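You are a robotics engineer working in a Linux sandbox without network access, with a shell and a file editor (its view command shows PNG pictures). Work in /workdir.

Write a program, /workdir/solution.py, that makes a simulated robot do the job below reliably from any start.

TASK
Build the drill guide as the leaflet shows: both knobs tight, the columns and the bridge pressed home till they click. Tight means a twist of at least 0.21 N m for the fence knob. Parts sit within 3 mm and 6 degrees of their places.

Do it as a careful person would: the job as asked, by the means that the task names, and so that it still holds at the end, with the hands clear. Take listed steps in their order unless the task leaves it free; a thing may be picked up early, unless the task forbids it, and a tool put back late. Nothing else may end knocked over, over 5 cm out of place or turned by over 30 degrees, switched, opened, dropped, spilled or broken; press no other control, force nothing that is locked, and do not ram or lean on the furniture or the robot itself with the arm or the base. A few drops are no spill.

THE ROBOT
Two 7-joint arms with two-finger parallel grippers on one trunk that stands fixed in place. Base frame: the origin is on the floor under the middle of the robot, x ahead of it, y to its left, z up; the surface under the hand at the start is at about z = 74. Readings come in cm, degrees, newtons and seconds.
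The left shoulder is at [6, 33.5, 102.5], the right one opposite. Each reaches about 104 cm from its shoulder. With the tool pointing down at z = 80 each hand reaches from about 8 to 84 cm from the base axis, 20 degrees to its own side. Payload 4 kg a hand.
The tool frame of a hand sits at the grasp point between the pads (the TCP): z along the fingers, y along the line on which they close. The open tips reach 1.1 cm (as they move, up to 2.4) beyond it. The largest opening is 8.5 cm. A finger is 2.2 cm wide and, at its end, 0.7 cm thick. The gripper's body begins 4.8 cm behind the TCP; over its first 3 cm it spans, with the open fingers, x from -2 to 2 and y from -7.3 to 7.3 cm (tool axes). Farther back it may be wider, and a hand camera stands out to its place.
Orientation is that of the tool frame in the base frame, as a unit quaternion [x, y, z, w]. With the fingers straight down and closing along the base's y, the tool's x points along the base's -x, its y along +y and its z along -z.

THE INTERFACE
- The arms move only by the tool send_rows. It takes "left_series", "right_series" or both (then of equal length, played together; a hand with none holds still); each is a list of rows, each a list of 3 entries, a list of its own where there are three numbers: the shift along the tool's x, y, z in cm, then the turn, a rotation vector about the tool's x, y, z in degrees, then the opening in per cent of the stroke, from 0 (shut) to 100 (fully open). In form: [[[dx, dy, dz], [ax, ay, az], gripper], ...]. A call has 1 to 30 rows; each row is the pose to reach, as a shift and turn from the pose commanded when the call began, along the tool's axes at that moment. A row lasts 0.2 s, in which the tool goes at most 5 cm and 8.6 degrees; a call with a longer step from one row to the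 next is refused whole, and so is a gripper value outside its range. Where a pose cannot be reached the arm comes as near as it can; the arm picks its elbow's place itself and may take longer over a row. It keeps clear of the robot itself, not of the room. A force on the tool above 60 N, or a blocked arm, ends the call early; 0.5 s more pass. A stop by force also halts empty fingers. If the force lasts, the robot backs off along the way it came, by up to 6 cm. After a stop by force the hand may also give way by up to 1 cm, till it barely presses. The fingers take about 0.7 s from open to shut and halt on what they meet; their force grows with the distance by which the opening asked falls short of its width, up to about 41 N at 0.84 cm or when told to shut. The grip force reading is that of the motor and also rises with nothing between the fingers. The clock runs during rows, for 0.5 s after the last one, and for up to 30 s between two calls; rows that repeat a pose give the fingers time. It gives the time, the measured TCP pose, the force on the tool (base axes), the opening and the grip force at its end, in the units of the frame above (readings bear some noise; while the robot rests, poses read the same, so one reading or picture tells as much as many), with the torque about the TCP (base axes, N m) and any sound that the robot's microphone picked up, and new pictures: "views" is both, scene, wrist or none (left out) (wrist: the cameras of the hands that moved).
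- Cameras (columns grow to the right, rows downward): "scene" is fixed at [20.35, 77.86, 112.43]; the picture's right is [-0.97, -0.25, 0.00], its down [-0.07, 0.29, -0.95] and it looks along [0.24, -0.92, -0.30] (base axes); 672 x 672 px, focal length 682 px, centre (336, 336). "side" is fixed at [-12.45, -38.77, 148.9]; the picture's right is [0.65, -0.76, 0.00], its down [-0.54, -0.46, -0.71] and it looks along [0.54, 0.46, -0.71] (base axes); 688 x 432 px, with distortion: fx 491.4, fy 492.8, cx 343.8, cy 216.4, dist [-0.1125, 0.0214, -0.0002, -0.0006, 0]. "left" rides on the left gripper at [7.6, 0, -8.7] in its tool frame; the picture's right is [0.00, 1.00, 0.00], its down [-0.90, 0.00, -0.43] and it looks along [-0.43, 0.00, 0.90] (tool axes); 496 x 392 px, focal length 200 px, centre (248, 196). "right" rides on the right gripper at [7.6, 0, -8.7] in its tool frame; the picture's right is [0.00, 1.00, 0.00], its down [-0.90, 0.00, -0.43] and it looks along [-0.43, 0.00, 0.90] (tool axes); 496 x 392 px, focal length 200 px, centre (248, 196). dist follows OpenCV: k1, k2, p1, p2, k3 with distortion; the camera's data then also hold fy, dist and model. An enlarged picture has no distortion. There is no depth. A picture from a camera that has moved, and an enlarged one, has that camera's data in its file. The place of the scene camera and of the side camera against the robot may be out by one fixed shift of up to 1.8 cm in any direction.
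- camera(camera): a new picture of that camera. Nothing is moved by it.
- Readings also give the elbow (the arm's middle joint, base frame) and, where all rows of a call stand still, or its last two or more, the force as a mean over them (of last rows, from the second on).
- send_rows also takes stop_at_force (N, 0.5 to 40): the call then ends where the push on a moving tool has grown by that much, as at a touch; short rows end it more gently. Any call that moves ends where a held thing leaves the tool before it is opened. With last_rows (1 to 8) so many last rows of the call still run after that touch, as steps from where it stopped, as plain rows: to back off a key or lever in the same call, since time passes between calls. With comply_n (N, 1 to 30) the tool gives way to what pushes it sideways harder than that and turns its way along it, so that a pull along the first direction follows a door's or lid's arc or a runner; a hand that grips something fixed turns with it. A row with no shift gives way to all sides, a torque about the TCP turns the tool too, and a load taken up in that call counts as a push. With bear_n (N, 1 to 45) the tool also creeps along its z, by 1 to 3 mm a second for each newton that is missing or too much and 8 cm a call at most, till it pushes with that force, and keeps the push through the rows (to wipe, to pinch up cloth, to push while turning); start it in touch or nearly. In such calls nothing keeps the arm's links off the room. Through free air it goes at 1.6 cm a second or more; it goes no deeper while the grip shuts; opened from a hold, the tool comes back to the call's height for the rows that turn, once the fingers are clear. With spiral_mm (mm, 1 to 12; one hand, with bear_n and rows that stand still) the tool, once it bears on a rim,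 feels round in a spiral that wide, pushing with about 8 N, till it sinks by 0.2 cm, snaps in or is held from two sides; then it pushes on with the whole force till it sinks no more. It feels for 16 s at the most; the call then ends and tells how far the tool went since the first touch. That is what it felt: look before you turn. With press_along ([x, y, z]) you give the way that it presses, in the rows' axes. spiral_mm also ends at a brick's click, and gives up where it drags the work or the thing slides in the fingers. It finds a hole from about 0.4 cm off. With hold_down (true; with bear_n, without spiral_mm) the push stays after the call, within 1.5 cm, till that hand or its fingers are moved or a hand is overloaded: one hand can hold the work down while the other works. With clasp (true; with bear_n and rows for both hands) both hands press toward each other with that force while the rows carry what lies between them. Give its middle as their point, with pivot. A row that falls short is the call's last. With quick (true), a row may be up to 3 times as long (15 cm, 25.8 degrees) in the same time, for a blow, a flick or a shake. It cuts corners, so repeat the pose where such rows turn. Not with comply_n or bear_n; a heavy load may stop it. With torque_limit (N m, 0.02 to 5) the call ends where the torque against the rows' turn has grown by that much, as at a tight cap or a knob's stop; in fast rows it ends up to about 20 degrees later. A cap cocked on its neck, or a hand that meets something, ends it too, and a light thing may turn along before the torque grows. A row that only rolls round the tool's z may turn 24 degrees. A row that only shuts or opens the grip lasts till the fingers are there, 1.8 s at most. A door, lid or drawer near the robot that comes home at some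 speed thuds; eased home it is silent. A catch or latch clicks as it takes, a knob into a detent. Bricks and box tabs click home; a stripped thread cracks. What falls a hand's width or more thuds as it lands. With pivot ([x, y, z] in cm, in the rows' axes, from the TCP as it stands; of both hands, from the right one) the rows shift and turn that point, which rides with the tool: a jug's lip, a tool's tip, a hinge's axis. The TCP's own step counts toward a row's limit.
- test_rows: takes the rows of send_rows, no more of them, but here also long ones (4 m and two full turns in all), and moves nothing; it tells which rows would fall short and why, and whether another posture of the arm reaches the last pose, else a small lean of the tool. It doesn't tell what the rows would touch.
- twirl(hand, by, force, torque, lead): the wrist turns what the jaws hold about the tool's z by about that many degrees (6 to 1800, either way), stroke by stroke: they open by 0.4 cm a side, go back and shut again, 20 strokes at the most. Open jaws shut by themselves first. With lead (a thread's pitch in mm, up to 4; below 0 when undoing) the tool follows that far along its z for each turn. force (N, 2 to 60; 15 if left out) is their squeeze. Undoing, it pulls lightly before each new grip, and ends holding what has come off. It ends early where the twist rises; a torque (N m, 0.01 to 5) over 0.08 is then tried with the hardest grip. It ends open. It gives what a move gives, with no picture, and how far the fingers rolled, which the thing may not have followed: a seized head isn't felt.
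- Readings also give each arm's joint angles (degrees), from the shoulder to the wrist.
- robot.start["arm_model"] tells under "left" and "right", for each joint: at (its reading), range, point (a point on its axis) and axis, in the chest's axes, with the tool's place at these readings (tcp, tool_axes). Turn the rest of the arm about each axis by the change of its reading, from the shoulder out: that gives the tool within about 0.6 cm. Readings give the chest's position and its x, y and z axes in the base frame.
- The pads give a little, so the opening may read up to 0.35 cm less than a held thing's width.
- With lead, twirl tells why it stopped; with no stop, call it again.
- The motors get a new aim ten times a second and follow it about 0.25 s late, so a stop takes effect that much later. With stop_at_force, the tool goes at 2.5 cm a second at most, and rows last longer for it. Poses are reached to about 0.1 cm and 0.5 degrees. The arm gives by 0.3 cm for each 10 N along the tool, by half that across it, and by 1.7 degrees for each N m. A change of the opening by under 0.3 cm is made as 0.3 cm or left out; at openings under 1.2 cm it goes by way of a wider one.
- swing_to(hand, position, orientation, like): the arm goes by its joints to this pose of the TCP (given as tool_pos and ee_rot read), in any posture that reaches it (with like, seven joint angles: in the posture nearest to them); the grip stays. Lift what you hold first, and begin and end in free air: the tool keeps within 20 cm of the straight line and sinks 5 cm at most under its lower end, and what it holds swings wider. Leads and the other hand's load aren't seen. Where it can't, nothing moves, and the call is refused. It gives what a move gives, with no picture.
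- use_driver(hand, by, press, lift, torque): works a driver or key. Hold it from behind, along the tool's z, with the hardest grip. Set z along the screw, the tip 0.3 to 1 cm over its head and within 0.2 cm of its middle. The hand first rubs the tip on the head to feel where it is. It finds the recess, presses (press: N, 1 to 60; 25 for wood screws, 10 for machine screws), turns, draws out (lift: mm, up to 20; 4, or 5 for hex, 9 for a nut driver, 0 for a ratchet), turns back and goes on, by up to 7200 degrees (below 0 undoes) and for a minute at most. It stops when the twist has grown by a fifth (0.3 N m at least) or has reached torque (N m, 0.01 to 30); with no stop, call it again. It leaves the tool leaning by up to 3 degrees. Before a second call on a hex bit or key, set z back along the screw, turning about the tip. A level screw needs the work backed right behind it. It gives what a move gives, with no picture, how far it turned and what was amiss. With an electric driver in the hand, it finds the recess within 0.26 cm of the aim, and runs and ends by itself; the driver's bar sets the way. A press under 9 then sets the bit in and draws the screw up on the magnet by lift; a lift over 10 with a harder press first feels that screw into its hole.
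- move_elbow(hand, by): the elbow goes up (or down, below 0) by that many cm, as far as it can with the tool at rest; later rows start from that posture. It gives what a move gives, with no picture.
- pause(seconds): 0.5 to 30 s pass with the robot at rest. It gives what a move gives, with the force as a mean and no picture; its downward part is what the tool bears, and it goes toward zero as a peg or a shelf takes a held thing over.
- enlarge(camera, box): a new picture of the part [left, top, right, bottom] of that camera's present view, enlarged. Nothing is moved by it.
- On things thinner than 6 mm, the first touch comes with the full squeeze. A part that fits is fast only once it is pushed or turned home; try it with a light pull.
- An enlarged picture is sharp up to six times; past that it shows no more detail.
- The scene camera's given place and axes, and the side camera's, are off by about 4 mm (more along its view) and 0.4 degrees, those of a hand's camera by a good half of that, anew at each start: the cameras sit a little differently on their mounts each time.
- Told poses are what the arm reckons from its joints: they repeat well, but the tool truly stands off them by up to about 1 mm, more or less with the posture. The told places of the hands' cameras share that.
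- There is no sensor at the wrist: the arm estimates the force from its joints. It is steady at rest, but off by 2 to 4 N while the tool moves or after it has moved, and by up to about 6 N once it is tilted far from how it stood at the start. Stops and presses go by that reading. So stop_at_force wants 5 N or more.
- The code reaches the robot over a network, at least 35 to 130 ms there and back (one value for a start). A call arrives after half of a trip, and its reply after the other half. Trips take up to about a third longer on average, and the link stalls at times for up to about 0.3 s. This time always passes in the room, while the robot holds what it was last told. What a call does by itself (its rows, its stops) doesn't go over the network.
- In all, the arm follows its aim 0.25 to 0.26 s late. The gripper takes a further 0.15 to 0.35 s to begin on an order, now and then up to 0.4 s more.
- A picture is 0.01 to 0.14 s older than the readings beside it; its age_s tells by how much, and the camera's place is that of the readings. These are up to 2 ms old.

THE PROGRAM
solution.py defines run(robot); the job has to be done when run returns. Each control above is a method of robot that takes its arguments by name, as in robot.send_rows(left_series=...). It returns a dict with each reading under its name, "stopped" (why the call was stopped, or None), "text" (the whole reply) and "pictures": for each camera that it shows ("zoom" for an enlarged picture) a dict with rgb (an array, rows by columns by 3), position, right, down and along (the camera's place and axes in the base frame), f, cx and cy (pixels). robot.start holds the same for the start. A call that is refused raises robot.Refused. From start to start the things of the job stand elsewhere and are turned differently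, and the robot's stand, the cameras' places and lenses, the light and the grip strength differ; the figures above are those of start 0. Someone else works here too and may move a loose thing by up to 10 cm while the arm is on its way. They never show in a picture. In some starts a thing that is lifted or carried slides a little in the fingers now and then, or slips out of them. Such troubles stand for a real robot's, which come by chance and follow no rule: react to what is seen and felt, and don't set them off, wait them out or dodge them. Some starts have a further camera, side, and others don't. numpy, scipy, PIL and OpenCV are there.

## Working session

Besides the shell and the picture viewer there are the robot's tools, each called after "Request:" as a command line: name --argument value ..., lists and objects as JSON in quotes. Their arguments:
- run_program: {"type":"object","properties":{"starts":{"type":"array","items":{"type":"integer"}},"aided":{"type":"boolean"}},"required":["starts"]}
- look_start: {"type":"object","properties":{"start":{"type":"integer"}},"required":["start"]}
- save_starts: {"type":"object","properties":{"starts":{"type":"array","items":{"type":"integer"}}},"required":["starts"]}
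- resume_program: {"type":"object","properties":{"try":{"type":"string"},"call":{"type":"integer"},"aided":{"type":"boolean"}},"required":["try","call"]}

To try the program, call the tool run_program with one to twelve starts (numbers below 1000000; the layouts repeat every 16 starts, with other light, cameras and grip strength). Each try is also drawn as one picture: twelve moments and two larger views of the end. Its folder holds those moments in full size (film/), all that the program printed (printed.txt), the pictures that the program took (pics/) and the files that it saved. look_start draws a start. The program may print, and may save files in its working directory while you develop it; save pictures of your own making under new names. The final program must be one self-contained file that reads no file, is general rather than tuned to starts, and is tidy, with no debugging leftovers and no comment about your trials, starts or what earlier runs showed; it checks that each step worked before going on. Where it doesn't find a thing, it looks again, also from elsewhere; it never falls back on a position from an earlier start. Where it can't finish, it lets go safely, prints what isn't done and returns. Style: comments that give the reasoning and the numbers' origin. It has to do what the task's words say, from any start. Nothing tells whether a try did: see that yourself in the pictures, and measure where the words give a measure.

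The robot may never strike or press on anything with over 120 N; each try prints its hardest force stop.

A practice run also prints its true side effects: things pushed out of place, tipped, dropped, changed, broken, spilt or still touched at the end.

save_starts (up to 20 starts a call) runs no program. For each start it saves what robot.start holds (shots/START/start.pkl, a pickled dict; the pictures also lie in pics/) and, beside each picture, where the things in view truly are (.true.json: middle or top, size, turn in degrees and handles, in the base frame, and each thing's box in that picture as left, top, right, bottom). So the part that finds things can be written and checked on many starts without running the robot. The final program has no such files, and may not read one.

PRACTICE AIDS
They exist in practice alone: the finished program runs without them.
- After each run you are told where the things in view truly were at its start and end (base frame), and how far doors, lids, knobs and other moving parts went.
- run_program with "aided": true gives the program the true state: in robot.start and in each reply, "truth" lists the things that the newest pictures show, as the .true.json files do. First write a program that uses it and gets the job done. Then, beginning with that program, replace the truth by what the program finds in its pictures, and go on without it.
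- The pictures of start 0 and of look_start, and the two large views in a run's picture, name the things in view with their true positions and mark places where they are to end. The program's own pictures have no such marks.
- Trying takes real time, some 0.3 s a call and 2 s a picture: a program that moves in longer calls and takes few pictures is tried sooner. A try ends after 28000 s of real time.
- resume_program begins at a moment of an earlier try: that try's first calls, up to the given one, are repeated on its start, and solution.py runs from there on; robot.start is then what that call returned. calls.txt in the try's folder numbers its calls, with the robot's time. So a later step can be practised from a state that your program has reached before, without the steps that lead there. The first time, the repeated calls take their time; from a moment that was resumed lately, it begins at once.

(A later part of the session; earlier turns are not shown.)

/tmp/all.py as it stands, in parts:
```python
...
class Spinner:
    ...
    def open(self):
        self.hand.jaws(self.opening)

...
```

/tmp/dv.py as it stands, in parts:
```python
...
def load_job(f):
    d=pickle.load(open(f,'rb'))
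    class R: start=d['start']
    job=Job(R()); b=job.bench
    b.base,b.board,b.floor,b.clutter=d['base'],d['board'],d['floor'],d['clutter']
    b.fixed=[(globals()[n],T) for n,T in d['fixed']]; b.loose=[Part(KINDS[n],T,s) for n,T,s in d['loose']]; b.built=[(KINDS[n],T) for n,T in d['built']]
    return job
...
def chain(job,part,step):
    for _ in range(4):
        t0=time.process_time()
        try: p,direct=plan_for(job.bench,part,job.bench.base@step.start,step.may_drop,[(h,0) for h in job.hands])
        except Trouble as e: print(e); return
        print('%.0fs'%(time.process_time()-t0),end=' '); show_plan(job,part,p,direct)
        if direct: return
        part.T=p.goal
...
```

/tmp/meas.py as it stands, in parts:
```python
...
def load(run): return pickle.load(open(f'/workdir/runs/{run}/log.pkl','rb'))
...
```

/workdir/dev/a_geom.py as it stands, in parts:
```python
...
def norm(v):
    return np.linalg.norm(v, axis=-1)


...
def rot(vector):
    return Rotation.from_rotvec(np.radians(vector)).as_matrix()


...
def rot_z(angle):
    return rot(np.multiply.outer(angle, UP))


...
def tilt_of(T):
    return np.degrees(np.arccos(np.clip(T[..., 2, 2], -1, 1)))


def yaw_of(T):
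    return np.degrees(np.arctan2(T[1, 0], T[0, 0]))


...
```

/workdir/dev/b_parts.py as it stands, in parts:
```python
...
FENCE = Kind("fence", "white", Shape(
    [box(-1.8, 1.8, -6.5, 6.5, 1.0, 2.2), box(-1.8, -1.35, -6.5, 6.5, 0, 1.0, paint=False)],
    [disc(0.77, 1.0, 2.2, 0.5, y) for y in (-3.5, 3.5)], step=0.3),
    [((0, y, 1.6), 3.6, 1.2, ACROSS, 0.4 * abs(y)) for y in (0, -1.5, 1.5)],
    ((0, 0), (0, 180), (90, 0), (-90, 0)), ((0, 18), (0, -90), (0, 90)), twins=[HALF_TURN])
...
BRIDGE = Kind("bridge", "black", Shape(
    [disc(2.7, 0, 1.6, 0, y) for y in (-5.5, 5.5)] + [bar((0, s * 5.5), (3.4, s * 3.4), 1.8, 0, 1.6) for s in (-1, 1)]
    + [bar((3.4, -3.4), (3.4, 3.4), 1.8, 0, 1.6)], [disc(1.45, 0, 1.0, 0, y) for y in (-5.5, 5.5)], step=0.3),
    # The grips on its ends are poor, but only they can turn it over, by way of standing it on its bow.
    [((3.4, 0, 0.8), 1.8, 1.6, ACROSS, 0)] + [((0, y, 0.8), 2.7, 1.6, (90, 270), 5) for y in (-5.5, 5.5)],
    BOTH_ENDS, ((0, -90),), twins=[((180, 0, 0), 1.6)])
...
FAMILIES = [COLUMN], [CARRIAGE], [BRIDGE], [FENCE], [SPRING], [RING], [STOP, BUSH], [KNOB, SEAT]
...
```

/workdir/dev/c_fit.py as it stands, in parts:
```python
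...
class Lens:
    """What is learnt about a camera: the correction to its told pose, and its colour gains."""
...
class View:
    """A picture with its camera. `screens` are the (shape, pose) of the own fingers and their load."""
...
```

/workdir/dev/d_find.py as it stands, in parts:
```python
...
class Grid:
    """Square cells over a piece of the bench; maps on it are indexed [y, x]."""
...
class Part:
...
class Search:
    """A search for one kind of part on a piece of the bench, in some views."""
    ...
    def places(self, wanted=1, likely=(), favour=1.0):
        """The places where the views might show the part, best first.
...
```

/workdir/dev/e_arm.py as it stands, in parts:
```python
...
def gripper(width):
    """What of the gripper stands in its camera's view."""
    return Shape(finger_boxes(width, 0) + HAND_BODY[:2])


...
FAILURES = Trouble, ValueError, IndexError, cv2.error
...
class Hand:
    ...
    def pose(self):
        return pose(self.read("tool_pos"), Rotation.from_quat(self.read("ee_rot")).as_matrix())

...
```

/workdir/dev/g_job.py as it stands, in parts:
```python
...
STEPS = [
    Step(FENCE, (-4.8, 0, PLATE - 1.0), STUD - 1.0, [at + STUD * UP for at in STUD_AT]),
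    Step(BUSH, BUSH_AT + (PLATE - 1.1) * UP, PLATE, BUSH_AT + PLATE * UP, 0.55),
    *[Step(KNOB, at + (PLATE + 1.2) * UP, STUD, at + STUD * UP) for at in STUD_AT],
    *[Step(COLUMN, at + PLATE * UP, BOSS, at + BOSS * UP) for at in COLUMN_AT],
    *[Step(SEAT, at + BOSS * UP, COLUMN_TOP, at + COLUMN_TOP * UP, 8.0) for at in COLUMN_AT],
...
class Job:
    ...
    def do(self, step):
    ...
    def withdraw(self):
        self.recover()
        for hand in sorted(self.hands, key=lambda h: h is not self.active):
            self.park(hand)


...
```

```bash
cd /workdir/dev; sed -n 301,600p g_job.py; cat z_dev.py dv.py mkstate.py x_drop.py x_unwind.py
```

```text
        if not -0.45 < hand.width() - plan.width < 0.35:
            hand.jaws(opening)
            raise Trouble(f"the fingers closed to {hand.width():.1f} cm, not on the {kind.name}")
        # The pads have brought the part into their middle and square to them.
        T = inv(hand.pose()) @ part.T
        T[1] = inv(plan.grasp)[1]
        u, _, vt = np.linalg.svd(T[:3, :3])
        hand.held, hand.held_width, hand.source = Part(kind, pose(T[:3, 3], u @ vt)), hand.width(), part.T
        self.bench.loose.remove(part)
        # What stands upright may be in a holder and goes straight up; what lies may be under an edge.
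        hand.go(shifted(hand.aim, 2 * UP) if tilt_of(part.T) < 20 else hand.aim @ pose(-2 * UP))

    def drag(self, part):
        """Draws a part into the open. The pads grip it better than the bench does."""
        hand, tool, shift = plan_drag(self.bench, part, self.hands)
        self.travel(hand, shifted(tool, 1.5 * UP), 0.0)
        if hand.feel(shifted(tool, -0.8 * UP), 0.15):
            hand.go(shifted(tool, 1.5 * UP))
            raise Trouble(f"the finger tips did not meet the {part.kind.name}")
        hand.play([hand.aim] * 3 + leg(hand.aim, shifted(hand.aim, shift), step=0.4), bear_n=7,
                  press_along=(-UP @ tool[:3, :3]).tolist())
        part.T = shifted(part.T, shift)
        hand.go(shifted(hand.aim, 5 * UP))

    def measure_hold(self, hand, views):
        """Fits the part in the fingers.

        One viewpoint tells its depth poorly, so its height in the fingers is trusted unless it has plainly slid.
        """
        held, tool, others = hand.held, hand.pose(), self.bench.bodies()
        shape, T, axes = held.kind.shape, tool @ held.T, tool[:3, :3]
        firm, borne = fit_pose(shape, T, views, (0.15, 0.05, 0.05, 0.7, 2, 1), others, axes)
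        fits = [(firm, 1.2 * borne + 0.02)]
        # A long part that doesn't fit may also have swung about the middle of the pads.
        for turn in (0, -16, 16) if borne < PLAIN and held.kind.radius > 4 else (0,):
            swung = nudged(T, np.append(0 * UP, turn * axes[:, 1]), apply(tool, UP))
            slid, _ = settle(shape, swung, views, (0.5, 0.08, 1.0, 1, 15, 1.5), others, axes)
            fits.append(fit_pose(shape, slid, views, (0.15, 0.05, 0.6, 0.7, 10, 1), others, axes, prior=swung))
        held.T = inv(tool) @ max(fits, key=lambda fit: fit[1])[0]
        return max([borne] + [fit[1] for fit in fits[1:]])

    def let_go(self, hand, T):
        """Opens the fingers and backs off. The part is then taken to be at T."""
        self.bench.loose.append(Part(hand.held.kind, T))
        hand.held = None
        hand.jaws(hand.held_width + 2 * RELEASE_GAP)
        hand.go(Space(self.bench).backed_off(hand.aim, hand.held_width, RELEASE_GAP))

    def lay_down(self, hand, goal):
        """Sets the held part down at a pose on the bench."""
        # A holder is 4.5 deep at the most.
        self.travel(hand, shifted(goal, (5 if tilt_of(goal) < 20 else 2) * UP) @ inv(hand.held.T))
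        middle = apply(hand.pose() @ hand.held.T, hand.held.kind.middle)
        self.measure_hold(hand, [hand.look(around(middle, hand.held.kind.radius + 1))])
        tool = goal @ inv(hand.held.T)
        hand.go(shifted(tool, (hand.aim[2, 3] - tool[2, 3]) * UP))
        hand.feel(shifted(tool, -0.1 * UP))
        self.let_go(hand, hand.pose() @ hand.held.T)

    def play_of(self, step, views, load):
        """How far the step's mouths lie from where the guide as a whole puts them: its parts have some play."""
        bench, shifts = self.bench, []
        for mouth, (kind, seat) in itertools.product(step.mouths, bench.built):
            local, T = apply(inv(seat), mouth), bench.base @ seat
            if kind in (COLUMN, CARRIAGE) and kind.shape.distance(local, False) < 0.05:
                others = [body for body in bench.bodies() if not np.allclose(body[1], T)] + [load]
                seen, _ = fit_pose(kind.shape, T, views, (0.1, 0.1, 0.01, 0.3, 0.3, 0.3), others, reaches=(0.12, 0.07))
                shifts.append(apply(seen, local) - apply(T, local))
        return np.clip(np.mean(shifts or [0 * UP], 0), -0.15, 0.15) * [1, 1, 0]

    def insert(self, step, plan):
        """Lines the held part up over its place by picture and lowers it by feel."""
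        hand, bench, kind = plan.hand, self.bench, step.kind
        seat = inv(bench.base) @ plan.goal
        rise, offset = step.entry - step.start[2, 3], 0 * UP

        def tool_at(height):
            return shifted(bench.base @ seat, offset + height * UP) @ inv(hand.held.T)

        def above():
            return hand.pose()[2, 3] - tool_at(0)[2, 3]

        self.travel(hand, tool_at(rise + HOVER))
        # The fits leave 0.5 mm of play, and the arm misses by up to 1. The picture is least sure along the
        # tool's x, so further tries go that way first.
        for aside in ((0, 0), (0, 0), (-0.1, 0), (0.1, 0), (0, 0.08), (0, -0.08), (-0.2, 0), (0.2, 0)):
            T = hand.pose() @ hand.held.T
            mouth = min(apply(bench.base, step.mouths), key=lambda p: norm(p - (hand.pose() @ CAMERA)[:3, 3]))
            views = [hand.look(around([mouth, mouth + HOVER * UP], 2.4)),
                     hand.look(np.vstack([around(mouth, 5), apply(T, np.vstack(kind.shape.corners()))]))]
            if self.measure_hold(hand, views) < 0.15:
                raise Trouble(f"the {kind.name} can't be made out in the fingers")
            load = kind.shape, hand.pose() @ hand.held.T
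            if not self.measure_guide(views, 0.25, 1.0, [load]):
                raise Trouble("the base is no longer where it was seen")
            offset = self.play_of(step, views, load) + rot_z(yaw_of(hand.aim)) @ [*aside, 0]
            hand.go(tool_at(rise + 0.5))
            if hand.feel(tool_at(rise - 0.5), 0.15):
                # Well in, a stop means that the part rubs; it is guided there and may be pushed a little harder.
                for force in (6, 8, 10):
                    if (hand.feel(tool_at(plan.drop - 0.1 * (plan.drop == 0)), 0.4, force)
                            or not plan.drop + 0.4 < above() < rise - 1.0):
                        break
            # Once it is well in, 1 cm is allowed for its having slid in the fingers; a look will tell if it sits.
            if above() < max(plan.drop + 0.4, min(step.may_drop + 1.0, rise - 1.4)):
                break
            hand.go(shifted(hand.aim, (rise + HOVER - above()) * UP))
        else:
            raise Trouble(f"the {kind.name} doesn't go in")
        if kind in (COLUMN, BRIDGE) and tilt_of(hand.aim) > 170:
            hand.press(28)
            hand.play(leg(hand.aim, shifted(hand.aim, 0.8 * UP)))
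        self.let_go(hand, bench.base @ step.start)

    def put_back(self, hand):
        """Lays the held part down where it came from, or failing that in the open."""
        skin = apply(hand.source, hand.held.kind.shape.skin()[0])
        foot = np.append(skin[:, :2].mean(0), skin[:, 2].min())
        for spot in [foot, *free_spots(Space(self.bench), 2.5, 3)]:
            if hand.held and not hand.has_lost():
                with reported():
                    self.lay_down(hand, shifted(hand.source, spot - foot))

    def recover(self):
        """After a trouble: puts back what is still held, and notes where a lost part fell."""
        for hand in self.hands:
            if hand.held:
                self.put_back(hand)
            if hand.has_lost():
                T, kind, hand.held = hand.pose() @ hand.held.T, hand.held.kind, None
                fall = apply(T, kind.shape.skin()[0])[:, 2].min() - self.bench.floor.max()
                self.bench.loose.append(Part(kind, shifted(T, -fall * UP)))

    # -- fastening

    def hold_base(self, hand, busy):
        """Presses the base down with one hand. Its own weight holds it against only about 0.3 N m."""
        tool = steadying_pose(self.bench, hand, busy)
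        self.fly_to(hand, shifted(tool, UP), 0.0)
        if hand.feel(shifted(tool, -UP), 0.15):
            raise Trouble("the fingers did not meet the base")
        hand.press(20, hold_down=True, press_along=(-UP @ tool[:3, :3]).tolist())

    def tighten(self, step):
        """Runs a knob down with the hand on its side, and tightens it while the other hand holds the base."""
        hand, helper = sorted(self.hands, key=lambda h: -h.side * step.seat[1, 3])
        spinner = Spinner(hand, apply(self.bench.base, step.seat[:3, 3]))
        self.travel(hand, spinner.at(0, -3), spinner.opening)
        try:
            if not hand.feel(spinner.at(0), 0.4):
                raise Trouble("the fingers met something on their way to the knob")
            stops = 0  # in a row; now and then one comes from the noise in the reading
            while self.turned < RUN_DOWN - SHORT_STROKE:
                stops = 0 if spinner.long_stroke(min(LONG_STROKE, RUN_DOWN - self.turned)) else stops + 1
                self.turned = self.turned + spinner.angle if stops < 3 else RUN_DOWN
            # For the short strokes the camera, which juts out by 10 cm, is turned away from the other hand.
            start = min(range(0, LONG_STROKE - SHORT_STROKE + 1, 20),
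                        key=lambda a: spinner.at(a + SHORT_STROKE / 2)[:2, 0] @ [0.5, helper.side])
            spinner.roll(start + SHORT_STROKE)
            self.hold_base(helper, [spinner.at(start + share * SHORT_STROKE) for share in (0, 0.5, 1)])
            spinner.finish(start)
        finally:
            spinner.open()
            if not near(helper.aim, helper.rest, 2, 20):
                helper.go(shifted(helper.aim, 5 * UP))
                self.park(helper)
            hand.go(shifted(hand.aim, 3 * UP))

    def press_home(self, step, clicks):
        """Presses with the shut finger tips over each column till the part has clicked."""
        hand, top = self.active, step.seat[2, 3] + step.kind.height
        for force, mouth in itertools.product((30, 42), step.mouths):
            if self.rig.clicks > clicks:
                return
            spot = apply(self.bench.base, [*mouth[:2], top + tip_of(0)])
            self.travel(hand, self.upright_over(hand, spot + 1.5 * UP), 0.0)
            if hand.feel(shifted(hand.aim, -1.9 * UP), 0.15):
                raise Trouble(f"the finger tips did not meet the {step.kind.name}")
            hand.press(force)
            hand.go(shifted(hand.aim, 5 * UP))
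        if self.rig.clicks == clicks:
            raise Trouble(f"the {step.kind.name} doesn't click")

    # -- checking

    def sits(self, step, expected):
        """Looks whether a part that is on the list of loose ones is in its place. Gives it, as it was seen."""
        bench, kind = self.bench, step.kind
        part = min((p for p in bench.loose if p.kind is kind),
                   key=lambda p: off_seat(kind, p.T, bench.base @ expected))
        for count in (1, 3):
            views = self.look_at(apply(bench.base @ expected, kind.middle), max(kind.radius + 1.5, 7), count, [part])
            if not self.measure_guide(views, 0.4, 3.0):
                self.find_guide()
            part.T, others = bench.base @ expected, bench.bodies([part])
            slack = (0.08, 0.08, 0.6 if kind is KNOB else 0.4, 3, 3, 1)
            seen = scored(kind, settle(kind.shape, part.T, views, slack, others)[0], views, others, slack)
            if seen.score > SEATED and step.has(inv(bench.base) @ seen.T):
                part.T = seen.T
                return part
        return None

    # -- the whole

    def bring(self, step):
        """Moves a part toward its place. Tells whether it should be there now."""
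        goal = self.bench.base @ step.start
        part = self.locate(step.kind, goal)
        if step.has(inv(self.bench.base) @ part.T):
            return True
        self.misses.append(Part(part.kind, part.T))  # until the fingers have got it
        hands = [(hand, 0.3 * (hand is not self.active)) for hand in self.hands]
        plan, direct = plan_for(self.bench, part, goal, step.may_drop, hands)
        if plan is None:
            self.drag(part)
            self.misses.pop()
            return False
        self.take(part, plan)
        self.misses.pop()
        self.turned = 0
        if direct:
            self.insert(step, plan)
        else:
            self.lay_down(plan.hand, plan.goal)
        return direct

    def fasten(self, step, part, clicks):
        if step.kind is KNOB:
            self.tighten(step)
            # One view tells the height to about 2 mm; a knob that is jammed on the first turn stands 6 higher.
            if not self.sits(step, step.seat) or off_seat(KNOB, part.T, self.bench.base @ step.seat)[0] > 0.4:
                raise Trouble("the knob is not down on the fence")
        elif step.kind in (COLUMN, BRIDGE):
            self.press_home(step, clicks)

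    def do(self, step):
        bench, clicks, placed = self.bench, self.rig.clicks, False
        for memory in [self.misses] + [hand.mishaps for hand in self.hands]:
            memory.clear()
        for _ in range(14):
            try:
                part = placed and self.sits(step, step.start)
                if part:
                    self.fasten(step, part, clicks)
                    bench.loose.remove(part)
                    bench.built.append((step.kind, step.seat))
                    return
                placed = False
                placed = self.bring(step)
            except FAILURES as trouble:
                print(f"{step.kind.name}: {trouble}")
                if not self.active.has_lost():  # a slip is chance, and no fault of the pose
                    self.active.mishaps.append(self.active.aim)
                self.recover()
                with reported():  # whatever went wrong may have shifted the base
                    self.find_guide()
        raise Trouble(f"the {step.kind.name} is not in its place")

    def begin(self):
        for _ in range(3):
            try:
                return self.survey()
            except FAILURES as trouble:
                print(trouble)
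                self.seek_base()
        raise Trouble("the bench could not be made out")

    def build(self):
        self.begin()
        for step in STEPS:
            self.do(step)

    def withdraw(self):
        self.recover()
        for hand in sorted(self.hands, key=lambda h: h is not self.active):
            self.park(hand)


def run(robot):
    job = Job(robot)
    try:
        job.build()
        print("The drill guide is built.")
    except FAILURES as trouble:
        print(f"Stopped: {trouble}. Not done: " + ", ".join(s.kind.name for s in STEPS[len(job.bench.built):]))
    try:
        job.withdraw()
    except FAILURES as trouble:
        print(f"The hands could not be drawn back: {trouble}")


# ===== development wrapper (not part of the final program) =====
import pickle, time, traceback, os
np.set_printoptions(precision=2, suppress=True, linewidth=200)
< truncated lines 295-304 >
...e','knob':'fence knob','column':'guide column','bridge':'top bridge'}
def _true(kind, T):
    pts = kind.shape.skin()[0]; c = apply(T, (pts.min(0) + pts.max(0)) / 2)
    L = [t for t in _S['truth'].get(_TN.get(kind.name, kind.name), [])]
    if not L: return ''
    t = min(L, key=lambda t: norm(np.array(t['centre']) - c))
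    return 'ERR %s tilt %.0f/%s' % (c - t['centre'], tilt_of(T), t.get('tilt'))
class _Rec:
    def __init__(s, robot): s.r, s.start, s.Refused = robot, robot.start, robot.Refused
    def __getattr__(s, name):
        def f(**k):
            _S['n'] += 1
            try: r = getattr(s.r, name)(**k)
            except s.r.Refused as e:
                _S['log'].append((name, k, str(e))); _say('REFUSED', name, e); raise
            _S['log'].append((name, k, r))
            if r.get('pictures') and r.get('truth') is not None:
                _S['truth'] = {}
                for t in r['truth']:
                    if 'centre' in t: _S['truth'].setdefault(t['name'], []).append(t)
            if name not in ('enlarge', 'camera'):
                h = k.get('hand') or ('left' if 'left_series' in k else 'right')
                extra = [l for l in r['text'].split('\n') if not l.startswith(('left_', 'right_', 'clock', 'chest')) and l.strip()]
                opt = {a: b for a, b in k.items() if 'series' not in a}
                _say('      .', h[0], len(k.get(h + '_series', [])), opt or '', _rel(r[h + '_tool_pos']) if 'B' in _S else r[h + '_tool_pos'], 'F', r[h + '_force'], 'Mz', r[h + '_moment'][2], 'w', r[h + '_gripper_width'], r[h + '_grip_force'],
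                     [int(a) for a in r[h + '_joint angles']], ('!! ' + ' | '.join(extra)[:260]) if extra else '')
            return r
        return f
def _wrap(owner, name, show):
    f = getattr(owner, name) if not isinstance(owner, dict) else owner[name]
    def g(*a, **k):
        t = time.process_time()
        if owner is Job and name in ('do', 'tighten', 'press_home', 'lay_down', 'recover', 'find_guide', 'overview', 'seek_base'):
            _say('>>', name, *[x.kind.name for x in a[1:2] if hasattr(x, 'kind')])
        try: r = f(*a, **k)
        except FAILURES as e:
            if not hasattr(e, 'said'): e.said = 1; _say('TROUBLE', name, e, '' if isinstance(e, Trouble) else 'BUG ' + traceback.format_exc())
            raise
        if show: _say(name, *show(r, *a, **k), '(%.0fs)' % (time.process_time() - t) if time.process_time() - t > 3 else '')
        return r
    owner.__setitem__(name, g) if isinstance(owner, dict) else setattr(owner, name, g)
def _part(p): return p.kind.name, _rel(p.middle), 'tilt %.0f yaw %.0f' % (tilt_of(p.T), yaw_of(p.T)), 'score %.2f' % p.score, _true(p.kind, p.T)
for _n in ('do', 'tighten', 'press_home', 'lay_down', 'recover', 'find_guide', 'overview', 'seek_base', 'insert', 'locate', 'look_at', 'travel', 'take', 'drag'): _wrap(Job, _n, None)
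_wrap(Job, 'survey', lambda r, j: [j.bench.base[:3, 3], 'yaw %.2f' % yaw_of(j.bench.base), 'board', j.bench.board[:3, 3], *[('\n        mount', h.lens.mount[:3, 3], rotvec(h.lens.mount[:3, :3]), h.lens.gains) and '\n        mount %s %s %s' % (h.lens.mount[:3, 3], rotvec(h.lens.mount[:3, :3]), h.lens.gains) for h in j.hands], *['\n        ' + ' '.join(map(str, _part(p)[:4])) for p in j.bench.loose]])
_wrap(Job, 'touch_base', lambda r, j, h: ['%.3f' % r, 'was %.3f' % j.bench.base[2, 3]])
_wrap(Bench, 'find_base', lambda r, b, v: ['%.2f' % r, b.base[:3, 3] if b.base is not None else None, b.base is not None and '%.1f' % yaw_of(b.base)])
_wrap(Job, 'inspect', lambda r, j, s, seat, n: [*_part(r), 'from', _rel(s.middle), '%.2f' % s.score])
_wrap(Job, 'sits', lambda r, j, k, s: [k.kind.name, bool(r)])
_wrap(globals(), 'calibrate', lambda r, *a: [r[0][:3, 3], '%.2f' % yaw_of(r[0]), '%.2f' % r[1]])
_wrap(globals(), 'plan_for', lambda r, b, p, *a: ['NONE'] if r[0] is None else [r[0].hand.name, r[1], 'cost %.1f gap %.2f drop %.1f lean %.0f %.0f' % (r[0].cost, r[0].gap, r[0].drop, 180 - tilt_of(p.T @ r[0].grasp), 180 - tilt_of(r[0].goal @ r[0].grasp)), 'held', apply(inv(r[0].grasp), p.kind.middle), 'goal', _rel(r[0].goal[:3, 3]), '%.0f' % tilt_of(r[0].goal)])
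_wrap(globals(), 'plan_drag', lambda r, *a: [r[0].name, _rel(r[1][:3, 3]), lean_and_spin(r[1][:3, :3]), r[2]])
_wrap(Job, 'play_of', lambda r, *a: [r])
_wrap(globals(), 'steadying_pose', lambda r, *a: [_rel(r[:3, 3]), lean_and_spin(r[:3, :3])])
def _knob(r, sp, start, bias):
    T = _S['log'][-1][2].get('truth') or []; p = sp.hand.pose()[:3, 3]
    k = [t for t in T if t['name'] == 'fence knob']; b = [t for t in T if t['name'] == 'guide base']
    k = min(k, key=lambda t: norm(t['centre'] - p)) if k else None
    return ['TW', r, 'bias %.2f' % bias, 'at', sp.angle - start, 'rel', k and b and wrap(k['yaw'] - b[0]['yaw']), b and b[0]['centre'][:2], b and b[0]['yaw']]
_wrap(Spinner, 'short_stroke', _knob)
_fit = fit_pose
def fit_pose(shape, T, views, slack, others=(), axes=np.eye(3), reaches=(0.25, 0.15, 0.1, 0.07), prior=None):
    import sys
    r = _fit(shape, T, views, slack, others, axes, reaches, prior)
    f = sys._getframe(1); who = f.f_code.co_name
    if who == 'scored': f = f.f_back; who = f.f_code.co_name
    if who in ('take', 'measure_hold', 'measure_guide', 'sits'):
        P = T if prior is None else prior; c = shape.skin()[0].mean(0)
        if who == 'sits': P = f.f_locals['part'].T
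        kind = next((k for k in sum(FAMILIES, []) if k.shape is shape), None)
        _say('   fit', who, len(views), 'shift', (apply(r[0], c) - apply(P, c)) @ axes, 'turn', rotvec(r[0][:3, :3] @ P[:3, :3].T) @ axes, 'support %.2f' % r[1],
             _true(kind, r[0]) if kind else 'base %s %.1f' % (_rel(r[0][:3, 3]), yaw_of(r[0])))
    return r
_scored = scored
def scored(kind, T, views, others, slack):
    import sys
    p = _scored(kind, T, views, others, slack); f = sys._getframe(1); who = f.f_code.co_name
    if who in ('take', 'sits'):
        P = f.f_locals['part'].T
        _say('   scored', who, len(views), '%.2f' % p.score, 'shift', p.middle - apply(P, kind.middle), 'turn %.1f' % off_seat(kind, p.T, P)[1], _true(kind, p.T))
    return p
_init = Job.__init__
def _new(self, robot): _init(self, robot); _S['job'] = self
Job.__init__ = _new
_run = run
def run(robot):
    try: _run(_Rec(robot))
    except Exception: _say(traceback.format_exc()); print(traceback.format_exc()[-900:])
    finally:
        import resource; _say('END real %.0f cpu %.0f rss %.0f' % (time.time() - _S['t0'], time.process_time(), resource.getrusage(resource.RUSAGE_SELF).ru_maxrss / 1024))
        if _L: pickle.dump((dict(robot.start), _S['log']), open('log.pkl', 'wb'))
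import pickle,sys,json,glob,time,os
for _f in ('a_geom','b_parts','c_fit','d_find','e_arm','f_plan','g_knob','g_job'):
    if os.path.exists(f'/workdir/dev/{_f}.py'): exec(compile(open(f'/workdir/dev/{_f}.py').read(),f'/workdir/dev/{_f}.py','exec'))
from meas import load,save,plane
np.set_printoptions(precision=2,suppress=True,linewidth=170)
def draw(view,items,scale=1,gamma=.75):
    im=cv2.resize((255*(view.rgb/255.)**gamma).astype(np.uint8),None,fx=scale,fy=scale,interpolation=cv2.INTER_CUBIC)
    for shape,T,*col in items:
        p=Edges(shape,T,view).points
        for q in (view.project(apply(T,p))+.5)*scale-.5: cv2.circle(im,(int(q[0]*8),int(q[1]*8)),6,col[0] if col else (255,0,255),-1,cv2.LINE_AA,3)
    return im
def crop(view,items,centre,size,out=300):
    s=out/(size*view.scale(centre)); c=view.project(centre)
    M=np.array([[s,0,out/2-s*c[0]],[0,s,out/2-s*c[1]]])
    im=cv2.warpAffine((255*(view.rgb/255.)**.75).astype(np.uint8),M,(out,out),flags=cv2.INTER_CUBIC)
    for shape,T,*col in items:
        p=Edges(shape,T,view).points
        for q in view.project(apply(T,p))*s+M[:,2]: cv2.circle(im,(int(q[0]*8),int(q[1]*8)),6,col[0] if col else (255,0,255),-1,cv2.LINE_AA,3)
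    return im
def pic_of(v): return dict(position=v.eye,right=v.frame[:3,0],down=v.frame[:3,1],along=v.frame[:3,2],f=v.f,cx=v.middle[0]+.5,cy=v.middle[1]+.5,rgb=v.rgb)
SURV={int(f.split('start')[1].split('/')[0]):f for f in glob.glob('/workdir/runs/01[345]_start*/log.pkl')}
NAMES={'drill bush':BUSH,'edge fence':FENCE,'spring seat':SEAT,'return spring':SPRING,'guide carriage':CARRIAGE,'depth stop':STOP,'stop ring':RING,'fence knob':KNOB,'guide column':COLUMN,'top bridge':BRIDGE}
def survey(n,cal=True):
    d=pickle.load(open(SURV[n],'rb')); lens={h:Lens() for h in('left','right')}
    V={}
    for l in d['log']: V.setdefault(l['tag'],[]).append(View(l['pic'],lens[l['hand']]))
    B=min((np.array(t['centre']) for t in d['truth'] if t['name']=='guide column'),key=lambda c:c[1])-[9,18.5,0]; B[2]=75.2
    T=pose(B); f=f'/workdir/dev/cache/cal{n}.pkl'
    if cal:
        if not os.path.exists(f):
            T,s=calibrate(V['base']+V['close'],pose(B+[.3,-.3,0],rot_z(1.)),.003); pickle.dump((T,s,{h:lens[h].mount for h in lens}),open(f,'wb'))
        T,s,M=pickle.load(open(f,'rb'))
        for h in M: lens[h].mount=M[h]
        d['support']=s
    g=np.array([(x,y,0) for x in np.arange(-19,13,1.) for y in np.arange(-28,29,1.)])+B
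    for l in lens.values():
        l.gains=(BOARD_RGB/np.median(np.vstack([sample(v.rgb,v.project(g)[v.inside(v.project(g))][None])[0] for v in V['survey'] if v.lens is l]),0)).astype(np.float32)
    d['B']=B; d['lens']=lens
    return d,V,T
def truth_err(kind,T,truth):
    best=None
    for t in truth:
        if NAMES.get(t['name']) is kind:
            pts=kind.shape.skin()[0]; c=apply(T,(pts.min(0)+pts.max(0))/2)
            e=c-np.array(t['centre'])
            if best is None or norm(e)<norm(best[0]): best=(e,t)
    if best is None: return False,'no truth'
    e,t=best; a,b=tilt_of(T),t['tilt']
    if kind.reversible: a,b=min(a,180-a),min(b,180-b)
    ok=norm(e)<.6 and abs(a-b)<15 and (kind.round or abs(wrap(yaw_of(T)-t['yaw']-90))<10 or b>40)
    return ok,('OK ' if ok else '-- ')+'%s tilt %3.0f/%3d'%(e,a,b)+('' if kind.round else ' yaw %4.0f/%4.0f'%(yaw_of(T),wrap(t['yaw']+90)))
def bench_of(n):
    d,V,T=survey(n); views=V['survey']+V['start']
    b=Bench(74.); b.base=T; b.find_board(views); b.find_clutter(views)
    return d,V,b
def set_of(run):
    if isinstance(run,int):
        d,V,b=bench_of(run); return d['truth'],V['survey']+V['start'],b
    d=pickle.load(open('/workdir/dev/cache/S_%s.pkl'%run,'rb')); L=[Lens(),Lens()]
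    for l,(m,g) in zip(L,d['lens']): l.mount,l.gains=m,g
    views=[View(v['pic'],L[v['hand']],[(gripper(8.5),v['tool'])]) for v in d['V']]
    b=Bench(74.); b.base=d['base']; b.find_board(views); b.find_clutter(views)
    return d['truth'],views,b
KINDS={k.name:k for k in sum(FAMILIES,[])}
def load_job(f):
    d=pickle.load(open(f,'rb'))
    class R: start=d['start']
    job=Job(R()); b=job.bench
    b.base,b.board,b.floor,b.clutter=d['base'],d['board'],d['floor'],d['clutter']
    b.fixed=[(globals()[n],T) for n,T in d['fixed']]; b.loose=[Part(KINDS[n],T,s) for n,T,s in d['loose']]; b.built=[(KINDS[n],T) for n,T in d['built']]
    return job
def show_plan(job,part,p,direct):
    B=job.bench.base[:3,3]
    print(part.kind.name,p.hand.name,direct,'cost %.1f w %.1f gap %.2f drop %.1f lean %.0f %.0f'%(p.cost,p.width,p.gap,p.drop,180-tilt_of(part.T@p.grasp),180-tilt_of(p.goal@p.grasp)),'tcp in part',p.grasp[:3,3],'goal',p.goal[:3,3]-B,'tilt %.0f yaw %.0f'%(tilt_of(p.goal),yaw_of(p.goal)),flush=True)
def chain(job,part,step):
    for _ in range(4):
        t0=time.process_time()
        try: p,direct=plan_for(job.bench,part,job.bench.base@step.start,step.may_drop,[(h,0) for h in job.hands])
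        except Trouble as e: print(e); return
        print('%.0fs'%(time.process_time()-t0),end=' '); show_plan(job,part,p,direct)
        if direct: return
        part.T=p.goal
def drop_cases(run):
    d=pickle.load(open('/workdir/dev/cache/D_%s.pkl'%run,'rb'))
    for c in d['cases']:
        b=Bench(74.); b.base,b.board,b.floor,b.clutter=c['base'],c['board'],d['floor'],d['clutter']
        b.fixed=[(globals()[n],T) for n,T in c['fixed']]; b.loose=[Part(KINDS[n],T,s) for n,T,s in c['loose']]; b.built=[(KINDS[n],T) for n,T in c['built']]
        V=[]
        for v in c['views']:
            l=Lens(); l.mount,l.gains=v['mount'],v['gains']; V.append(View(v['pic'],l,[(gripper(round(abs(v['width']),1)),v['tool'])]))
        c['start']=d['start']
        yield c,b,V
"""mkstate.py RUN CALL...: dumps the job's state after those calls to cache/J_run_call.pkl"""
import pickle, sys, numpy as np
class Stop(BaseException): pass
run=sys.argv[1]; want=[int(a) for a in sys.argv[2:]]
start, log = pickle.load(open('/workdir/runs/%s/log.pkl' % run, 'rb'))
G = {'__name__': 'offline'}
exec(compile(open('/workdir/runs/%s/solution.py' % run).read(), 'sol', 'exec'), G)
G['_say'] = lambda *a: None
def dump(n):
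    j=G['_S']['job']; b=j.bench; names = {id(G[n]): n for n in ('FIXTURES', 'TUB')}
    d=dict(start={k:v for k,v in start.items() if k!='pictures'}, reading={k:v for k,v in j.rig.reading.items() if k!='pictures'}, table=b.table, base=b.base.copy(), board=b.board, floor=b.floor, clutter=b.clutter, fixed=[(names[id(s)], T) for s, T in b.fixed], loose=[(p.kind.name, p.T, p.score) for p in b.loose], built=[(k.name, T) for k, T in b.built],
        hands=[(h.lens.mount,h.lens.gains,h.aim,h.opening) for h in j.hands], active=j.hands.index(j.active))
    pickle.dump(d,open('/workdir/dev/cache/J_%s_%d.pkl'%(run,n),'wb')); print('dumped',n,flush=True)
class R:
    class Refused(Exception): pass
    n = 0
    def __getattr__(s, name):
        def f(**k):
            if s.n in want: dump(s.n)
            if s.n >= max(want): raise Stop()
            nm, kk, rr = log[s.n]; s.n += 1
            assert nm == name, (s.n, nm, name)
            return rr
        return f
r = R(); r.start = start
try: G['run'](r)
except Stop: pass
for _s in STEPS:
    if _s.kind is KNOB: _s.seat = _s.midway = _s.start
Job.tighten = lambda self, step: None
_fly = Hand.fly; _D = dict(done=set(), rng=None)
def _dropfly(self, poses, openings=None):
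    j = _S['job']
    if _D['rng'] is None: _D['rng'] = np.random.default_rng(int(abs(j.rig.robot.start['left_tool_pos'][0] * 1000 + j.rig.robot.start['right_tool_pos'][1] * 77)))
    key = len(j.bench.built)
    if self.held and len(poses) > 5 and key not in _D['done']:
        _D['done'].add(key)
        if _D['rng'].random() < (0.3 if key < 2 else 0.5):
            n = max(2, int(len(poses) * _D['rng'].uniform(0.1, 0.95))); w = self.held_width + 1.0
            _say('DROP', self.held.kind.name, _rel(poses[n - 1][:3, 3]))
            self.play(poses[:n]); self.jaws(w); self.play([self.aim] * 2); self.jaws(0.0); self.check_hold()
    _fly(self, poses, openings)
Hand.fly = _dropfly
def _run(robot):
    job = Job(robot); h = job.hands[0]; job.bench.base = pose([52.5, 7, 75.2])
    job.bench.clutter[:] = 80
    _say(h.read('joint angles'), h.is_wound())
    job.travel(h, pose([45, 10, 100], aimed([0, 0, 0], 100)))
    _say(h.read('joint angles'), h.is_wound())
    job.park(h)
```

```bash
cd /workdir/dev; ls cache | grep J_; ps aux | grep python | head; cat /tmp/m107.log; cat t35.py t34.py; sed -n 1,14p z_dev.py
```

```text
J_031_start103_57.pkl
agent     4382  0.0  0.0   4320  2648 ?        S    04:48   0:00 grep python
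from dv import *
for run in sys.argv[1:]:
    truth,views,b=set_of(int(run) if run.isdigit() else run); t0=time.process_time()
    for fam in FAMILIES: b.find_parts(fam,views)
    bad=[(p.kind.name,'%.2f'%p.score,p.middle-b.base[:3,3],truth_err(p.kind,p.T,truth)[1]) for p in b.loose if not truth_err(p.kind,p.T,truth)[0]]
    print(run,'%.0fs'%(time.process_time()-t0),'n',len(b.loose),'least',*['%s %.2f'%(p.kind.name,p.score) for p in sorted(b.loose,key=lambda p:p.score)[:3]],flush=True)
    for x in bad: print('    ',*x,flush=True)
import sys, pickle, numpy as np, cv2
run=sys.argv[1]; calls=[int(a) for a in sys.argv[2].split(',')]; cols=int(sys.argv[3]) if len(sys.argv)>3 else 4
s,L=pickle.load(open('/workdir/runs/%s/log.pkl'%run,'rb'))
ims=[]
for c in calls:
    for p in L[c-1][2].get('pictures',{}).values():
        im=cv2.resize(np.ascontiguousarray(p['rgb']),(400,int(400*p['rgb'].shape[0]/p['rgb'].shape[1]))); im=np.pad(im,((0,370-im.shape[0]),(0,0),(0,0)))
        cv2.putText(im,str(c),(3,14),0,0.5,(255,255,0),1); ims.append(im)
while len(ims)%cols: ims.append(0*ims[0])
cv2.imwrite('/tmp/v.png',np.vstack([np.hstack(ims[i:i+cols]) for i in range(0,len(ims),cols)])[...,::-1])


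# ===== development wrapper (not part of the final program) =====
import pickle, time, traceback, os
np.set_printoptions(precision=2, suppress=True, linewidth=200)
_L = open('dev.txt', 'w') if __name__ != 'offline' else None
_S = dict(job=None, n=0, truth={}, log=[], t0=time.time())
def _say(*a):
    j = _S['job']; line = '%4d %6.1f ' % (_S['n'], j.rig.reading['clock'] if j else 0) + ' '.join(str(x) for x in a)
    if _L: _L.write(line + '\n'); _L.flush()
    else: print(line)
def _rel(p):
    b = _S['job'].bench.base
    return np.asarray(p) - (_S.setdefault('B', b[:3, 3].copy()) if b is not None else 0)
```

```bash
cd /workdir/dev; export OMP_NUM_THREADS=1; cat > t48.py <<'E'
from dv import *
job=load_job('cache/J_031_start103_57.pkl'); b=job.bench
B=b.base[:3,3]
part=[p for p in b.loose if p.kind is FENCE][0]
T=pose(B+[-10.2,1.35,2.2],rot_z(168)@rot([0,180,0]))
part.T=T
chain(job,part,STEPS[0])
E
timeout 560 python3 t48.py
```

```text
71s fence right False cost 7.6 w 3.6 gap 0.35 drop 0.0 lean 30 60 tcp in part [ 0.   -1.66 -0.87] goal [-13.36 -11.77   6.44] tilt 90 yaw 45
5s fence right True cost 5.6 w 3.6 gap 0.80 drop 0.0 lean 37 53 tcp in part [ 0.   -1.01  3.39] goal [-4.8  -0.01  0.2 ] tilt 0 yaw 0
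```

```bash
cd /workdir/dev; export OMP_NUM_THREADS=1; timeout 560 python3 t35.py 16 17 18 19 20 21 22 23 ; cat /tmp/m107.log; ls cache | grep J_
```

```text
16 52s n 14 least spring seat 0.44 stop ring 0.51 depth stop 0.52
17 76s n 14 least spring seat 0.47 bush 0.48 spring seat 0.51
18 67s n 14 least spring seat 0.40 spring 0.50 carriage 0.52
19 65s n 14 least spring seat 0.42 spring 0.42 carriage 0.43
20 87s n 14 least fence 0.38 spring seat 0.41 spring 0.42
21 64s n 14 least bush 0.38 spring 0.51 knob 0.53
22 93s n 14 least spring 0.31 bush 0.32 carriage 0.42
fence: the fence has left the fingers
knob: the knob has left the fingers
column: the column has left the fingers
column: the column has left the fingers
spring: the spring has left the fingers
depth stop: the depth stop has left the fingers
bridge: the bridge has left the fingers
dumped 913
J_031_start103_57.pkl
J_031_start107_913.pkl
```

```bash
cd /workdir/dev; export OMP_NUM_THREADS=1; (timeout 570 python3 t35.py 23 24 25 26 27 28 30 31 > /tmp/t35b.log &) ; cat > t49.py <<'E'
from dv import *
job=load_job('cache/J_031_start107_913.pkl'); b=job.bench
B=b.base[:3,3]
d=pickle.load(open('cache/J_031_start107_913.pkl','rb'))
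part=[p for p in b.loose if p.kind is BRIDGE][0]
print(part.middle-B,tilt_of(part.T),yaw_of(part.T),part.score)
s,L=pickle.load(open('/workdir/runs/031_start107/log.pkl','rb'))
V=[]
for c in range(913,930):
    n,k,r=L[c-1]
    if n=='enlarge':
        i=0 if k['camera']=='left' else 1
        l=Lens(); l.mount,l.gains=d['hands'][i][:2]
        nm=k['camera']
        tool=pose(r[nm+'_tool_pos'],Rotation.from_quat(r[nm+'_ee_rot']).as_matrix()) if nm+'_tool_pos' in r else None
        V.append(View(r['pictures']['zoom'],l,[(gripper(round(abs(r[nm+'_gripper_width']),1)),tool)] if tool is not None else []))
        print(c,[ (np.array(t['centre'])-B,t.get('tilt'),t.get('yaw')) for t in r['truth'] if t['name']=='top bridge'])
b.loose.remove(part)
c=B+[-8.2,-13.3,0.8]
grid=Grid(c-BRIDGE.radius-3,c+BRIDGE.radius+3,0.2)
for sub in (V[:2],V[2:5],V[-2:]):
    for p in Search(b,BRIDGE,sub,grid).places()[:3]: print(len(sub),p.middle-B,'%.0f %.0f %.2f'%(tilt_of(p.T),yaw_of(p.T),p.score),flush=True)
p=Search(b,BRIDGE,V[2:5],grid).places()[0]
b.loose.append(p)
chain(job,p,STEPS[-1])
E
timeout 560 python3 t49.py; cat /tmp/t35b.log
```

```text
[ -0.33 -11.25   0.81] 0.14817519807180704 0.23910169818200858 1.0
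913 [(array([ -7.82, -12.87,   0.79]), 180, -42.0)]
915 [(array([ -7.82, -12.87,   0.79]), 180, -42.0)]
917 [(array([ -7.82, -12.87,   0.79]), 180, -42.0)]
919 [(array([ -7.82, -12.87,   0.79]), 180, -42.0)]
921 [(array([ -7.82, -12.87,   0.79]), 180, -42.0)]
923 [(array([ -7.82, -12.87,   0.79]), 180, -42.0)]
925 [(array([ -7.82, -12.87,   0.79]), 180, -42.0)]
2 [ -8.12 -13.26   0.77] 180 -132 0.68
2 [ -8.19 -11.33   3.21] 94 54 0.10
2 [ -8.1  -10.88   0.72] 178 44 0.07
3 [ -8.08 -13.23   0.78] 180 -132 0.61
3 [ -7.32 -10.3    0.63] 180 76 0.04
2 [ -8.08 -13.25   0.8 ] 180 -132 0.51
15s bridge right False cost 18.2 w 2.7 gap 0.25 drop 0.0 lean 23 68 tcp in part [-1.62  5.5  -1.02] goal [-8.6  20.28  4.26] tilt 90 yaw 30
88s bridge left False cost 10.2 w 2.7 gap 0.80 drop 0.0 lean 32 57 tcp in part [-1.7  -5.5   2.42] goal [-9.2  19.38 -0.04] tilt 0 yaw 45
0s bridge right True cost 0.3 w 1.8 gap 0.80 drop 0.0 lean 0 0 tcp in part [3.4  0.   2.59] goal [ 1.5   0.01 16.8 ] tilt 0 yaw 0
23 70s n 14 least bush 0.35 spring 0.43 spring 0.46
```

```bash
cd /workdir/dev; cat > x_resume.py <<'E'
import glob
def _run(robot):
    job = Job(robot); b = job.bench
    cands = [pickle.load(open(f, 'rb')) for f in glob.glob('/workdir/dev/cache/J_*.pkl')]
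    d = min([c for c in cands if 'reading' in c], key=lambda c: sum(norm(np.subtract(c['reading'][k], robot.start[k])) for k in ('left_tool_pos', 'right_tool_pos')))
    K = {k.name: k for k in sum(FAMILIES, [])}
    b.table, b.base, b.board, b.floor, b.clutter = d['table'], d['base'], d['board'], d['floor'], d['clutter']
    b.fixed = [(globals()[n], T) for n, T in d['fixed']]; b.loose = [Part(K[n], T, s) for n, T, s in d['loose']]; b.built = [(K[n], T) for n, T in d['built']]
    for h, (m, g, aim, op) in zip(job.hands, d['hands']): h.lens.mount, h.lens.gains, h.aim, h.opening = m, g, aim, op
    job.active = job.hands[d['active']]
    try:
        for step in STEPS[len(b.built):][:NSTEPS]: job.do(step)
    except FAILURES as e: print('stopped', e)
    job.withdraw()
NSTEPS = 1
E
cat mk.sh; ./mk.sh x_resume.py; sed -n 55,60p ../runs/031_start103/calls.txt | cut -c1-200; sed -n 911,915p ../runs/031_start107/calls.txt | cut -c1-200; cat /tmp/t35b.log
```

```text
#!/bin/bash
cd /workdir/dev; cat a_geom.py b_parts.py c_fit.py d_find.py e_arm.py f_plan.py g_knob.py g_job.py > /workdir/solution.py
[ "$1" = final ] || cat z_dev.py $@ >> /workdir/solution.py
python -m py_compile /workdir/solution.py && wc -l /workdir/solution.py
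2514 /workdir/solution.py
55 112.5 s enlarge
56 117.5 s send_rows
57 117.6 s enlarge
58 119.5 s send_rows
59 119.5 s enlarge
60 124.1 s send_rows
911 1731.1 s enlarge
912 1736.1 s send_rows
913 1736.2 s enlarge
914 1739.2 s send_rows
915 1739.2 s enlarge
23 70s n 14 least bush 0.35 spring 0.43 spring 0.46
```

Request:
resume_program --try "031_start103" --call 57 --aided true

```text
start 103: the program ran to its end; ended at 239 s after 47 calls; force stops 0; side effects: none; picture: runs/032_start103/film.png
truly, at the start (base frame, cm): drill bush middle [57.7, 22.7, 75.2], turned 168.0 degrees; edge fence middle [35.2, 2.6, 76.5], turned 91.0 degrees; spring seat middle [56.9, -3.3, 75.7], turned 11.0 degrees; return spring middle [49.2, 15.3, 78.2], turned 31.0 degrees; spring seat middle [34.5, 20.5, 75.7], turned 9.0 degrees; return spring middle [44.8, 10.1, 78.2], turned -80.0 degrees; guide carriage middle [60.3, -14.2, 80.6], turned 82.0 degrees; depth stop middle [28.9, -29.8, 78.2], turned -72.0 degrees; stop ring middle [29.2, 8.9, 75.8], turned -142.0 degrees; fence knob middle [51.3, -21.3, 76.2], turned -31.0 degrees; guide column middle [56.5, 17.0, 83.5], turned 90.0 degrees; fence knob middle [36.6, -24.4, 76.2], turned -12.0 degrees; guide column middle [56.5, 10.5, 83.5], turned 90.0 degrees; top bridge middle [43.9, -28.9, 76.0], turned -90.0 degrees; guide base middle [47.5, -8.0, 77.1], turned -90.0 degrees; guide parts board middle [44.0, -8.0, 78.0], turned -90.0 degrees
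truly, at the end (base frame, cm): drill bush middle [57.7, 22.7, 75.2], turned 168.0 degrees; edge fence middle [42.7, -7.9, 76.5], turned -90.0 degrees; spring seat middle [56.9, -3.3, 75.7], turned 11.0 degrees; return spring middle [49.2, 15.3, 78.2], turned 31.0 degrees; spring seat middle [34.5, 20.5, 75.7], turned 9.0 degrees; return spring middle [44.8, 10.1, 78.2], turned -80.0 degrees; guide carriage middle [60.3, -14.2, 80.6], turned 82.0 degrees; depth stop middle [28.9, -29.8, 78.2], turned -72.0 degrees; stop ring middle [29.2, 8.9, 75.8], turned -142.0 degrees; fence knob middle [51.3, -21.3, 76.2], turned -31.0 degrees; guide column middle [56.5, 17.0, 83.5], turned 90.0 degrees; fence knob middle [36.6, -24.4, 76.2], turned -12.0 degrees; guide column middle [56.5, 10.5, 83.5], turned 90.0 degrees; top bridge middle [43.9, -28.9, 76.0], turned -90.0 degrees; earplug box middle [42.5, -46.5, 79.1], turned -98.0 degrees; chalk reel middle [54.5, -46.6, 79.4], turned -78.0 degrees
```

Request:
resume_program --try "031_start107" --call 913 --aided true

```text
start 107: the program ran to its end; ended at 1921 s after 79 calls; force stops 0; side effects: none; picture: runs/033_start107/film.png
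truly, at the start (base frame, cm): drill bush middle [46.0, 11.0, 76.3], turned -176.0 degrees; edge fence middle [38.5, -9.2, 76.5], turned 107.0 degrees; spring seat middle [32.7, 3.7, 75.7], turned -85.0 degrees; return spring middle [52.4, 9.7, 78.2], turned 99.0 degrees; spring seat middle [51.7, 1.6, 75.7], turned 8.0 degrees; return spring middle [53.5, 5.5, 78.2], turned -90.0 degrees; guide carriage middle [64.6, -27.8, 80.6], turned 89.0 degrees; depth stop middle [33.0, -21.7, 78.2], turned -158.0 degrees; stop ring middle [38.5, 6.5, 75.8], turned -146.0 degrees; fence knob middle [41.0, -32.4, 76.2], turned 25.0 degrees; guide column middle [61.5, 12.0, 83.5], turned 90.0 degrees; fence knob middle [34.1, -35.3, 76.2], turned 54.0 degrees; guide column middle [61.5, 5.5, 83.5], turned 90.0 degrees; top bridge middle [48.8, -33.0, 76.0], turned -90.0 degrees; guide base middle [52.5, -13.0, 77.1], turned -90.0 degrees; guide parts board middle [49.0, -13.0, 78.0], turned -90.0 degrees
truly, at the end (base frame, cm): drill bush middle [53.9, -13.1, 76.4], turned 163.0 degrees; edge fence middle [47.7, -13.1, 76.5], turned -89.0 degrees; spring seat middle [53.9, -7.6, 79.5], turned -12.0 degrees; return spring middle [54.0, -7.6, 83.0], turned -41.0 degrees; spring seat middle [54.0, -18.6, 79.5], turned -35.0 degrees; return spring middle [54.0, -18.6, 83.0], turned -85.0 degrees; guide carriage middle [53.1, -13.1, 86.3], turned -90.0 degrees; depth stop middle [51.2, -10.5, 87.5], turned 4.0 degrees; stop ring middle [54.1, -18.5, 89.6], turned 128.0 degrees; fence knob middle [48.2, -16.6, 79.2], turned -18.0 degrees; guide column middle [53.9, -7.6, 84.7], turned -66.0 degrees; fence knob middle [48.1, -9.6, 79.2], turned 37.0 degrees; guide column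 middle [54.0, -18.6, 84.7], turned -87.0 degrees; top bridge middle [55.4, -13.1, 92.7], turned -90.0 degrees; earplug box middle [47.5, -51.5, 79.1], turned -98.0 degrees; chalk reel middle [59.5, -51.6, 79.4], turned -78.0 degrees
```

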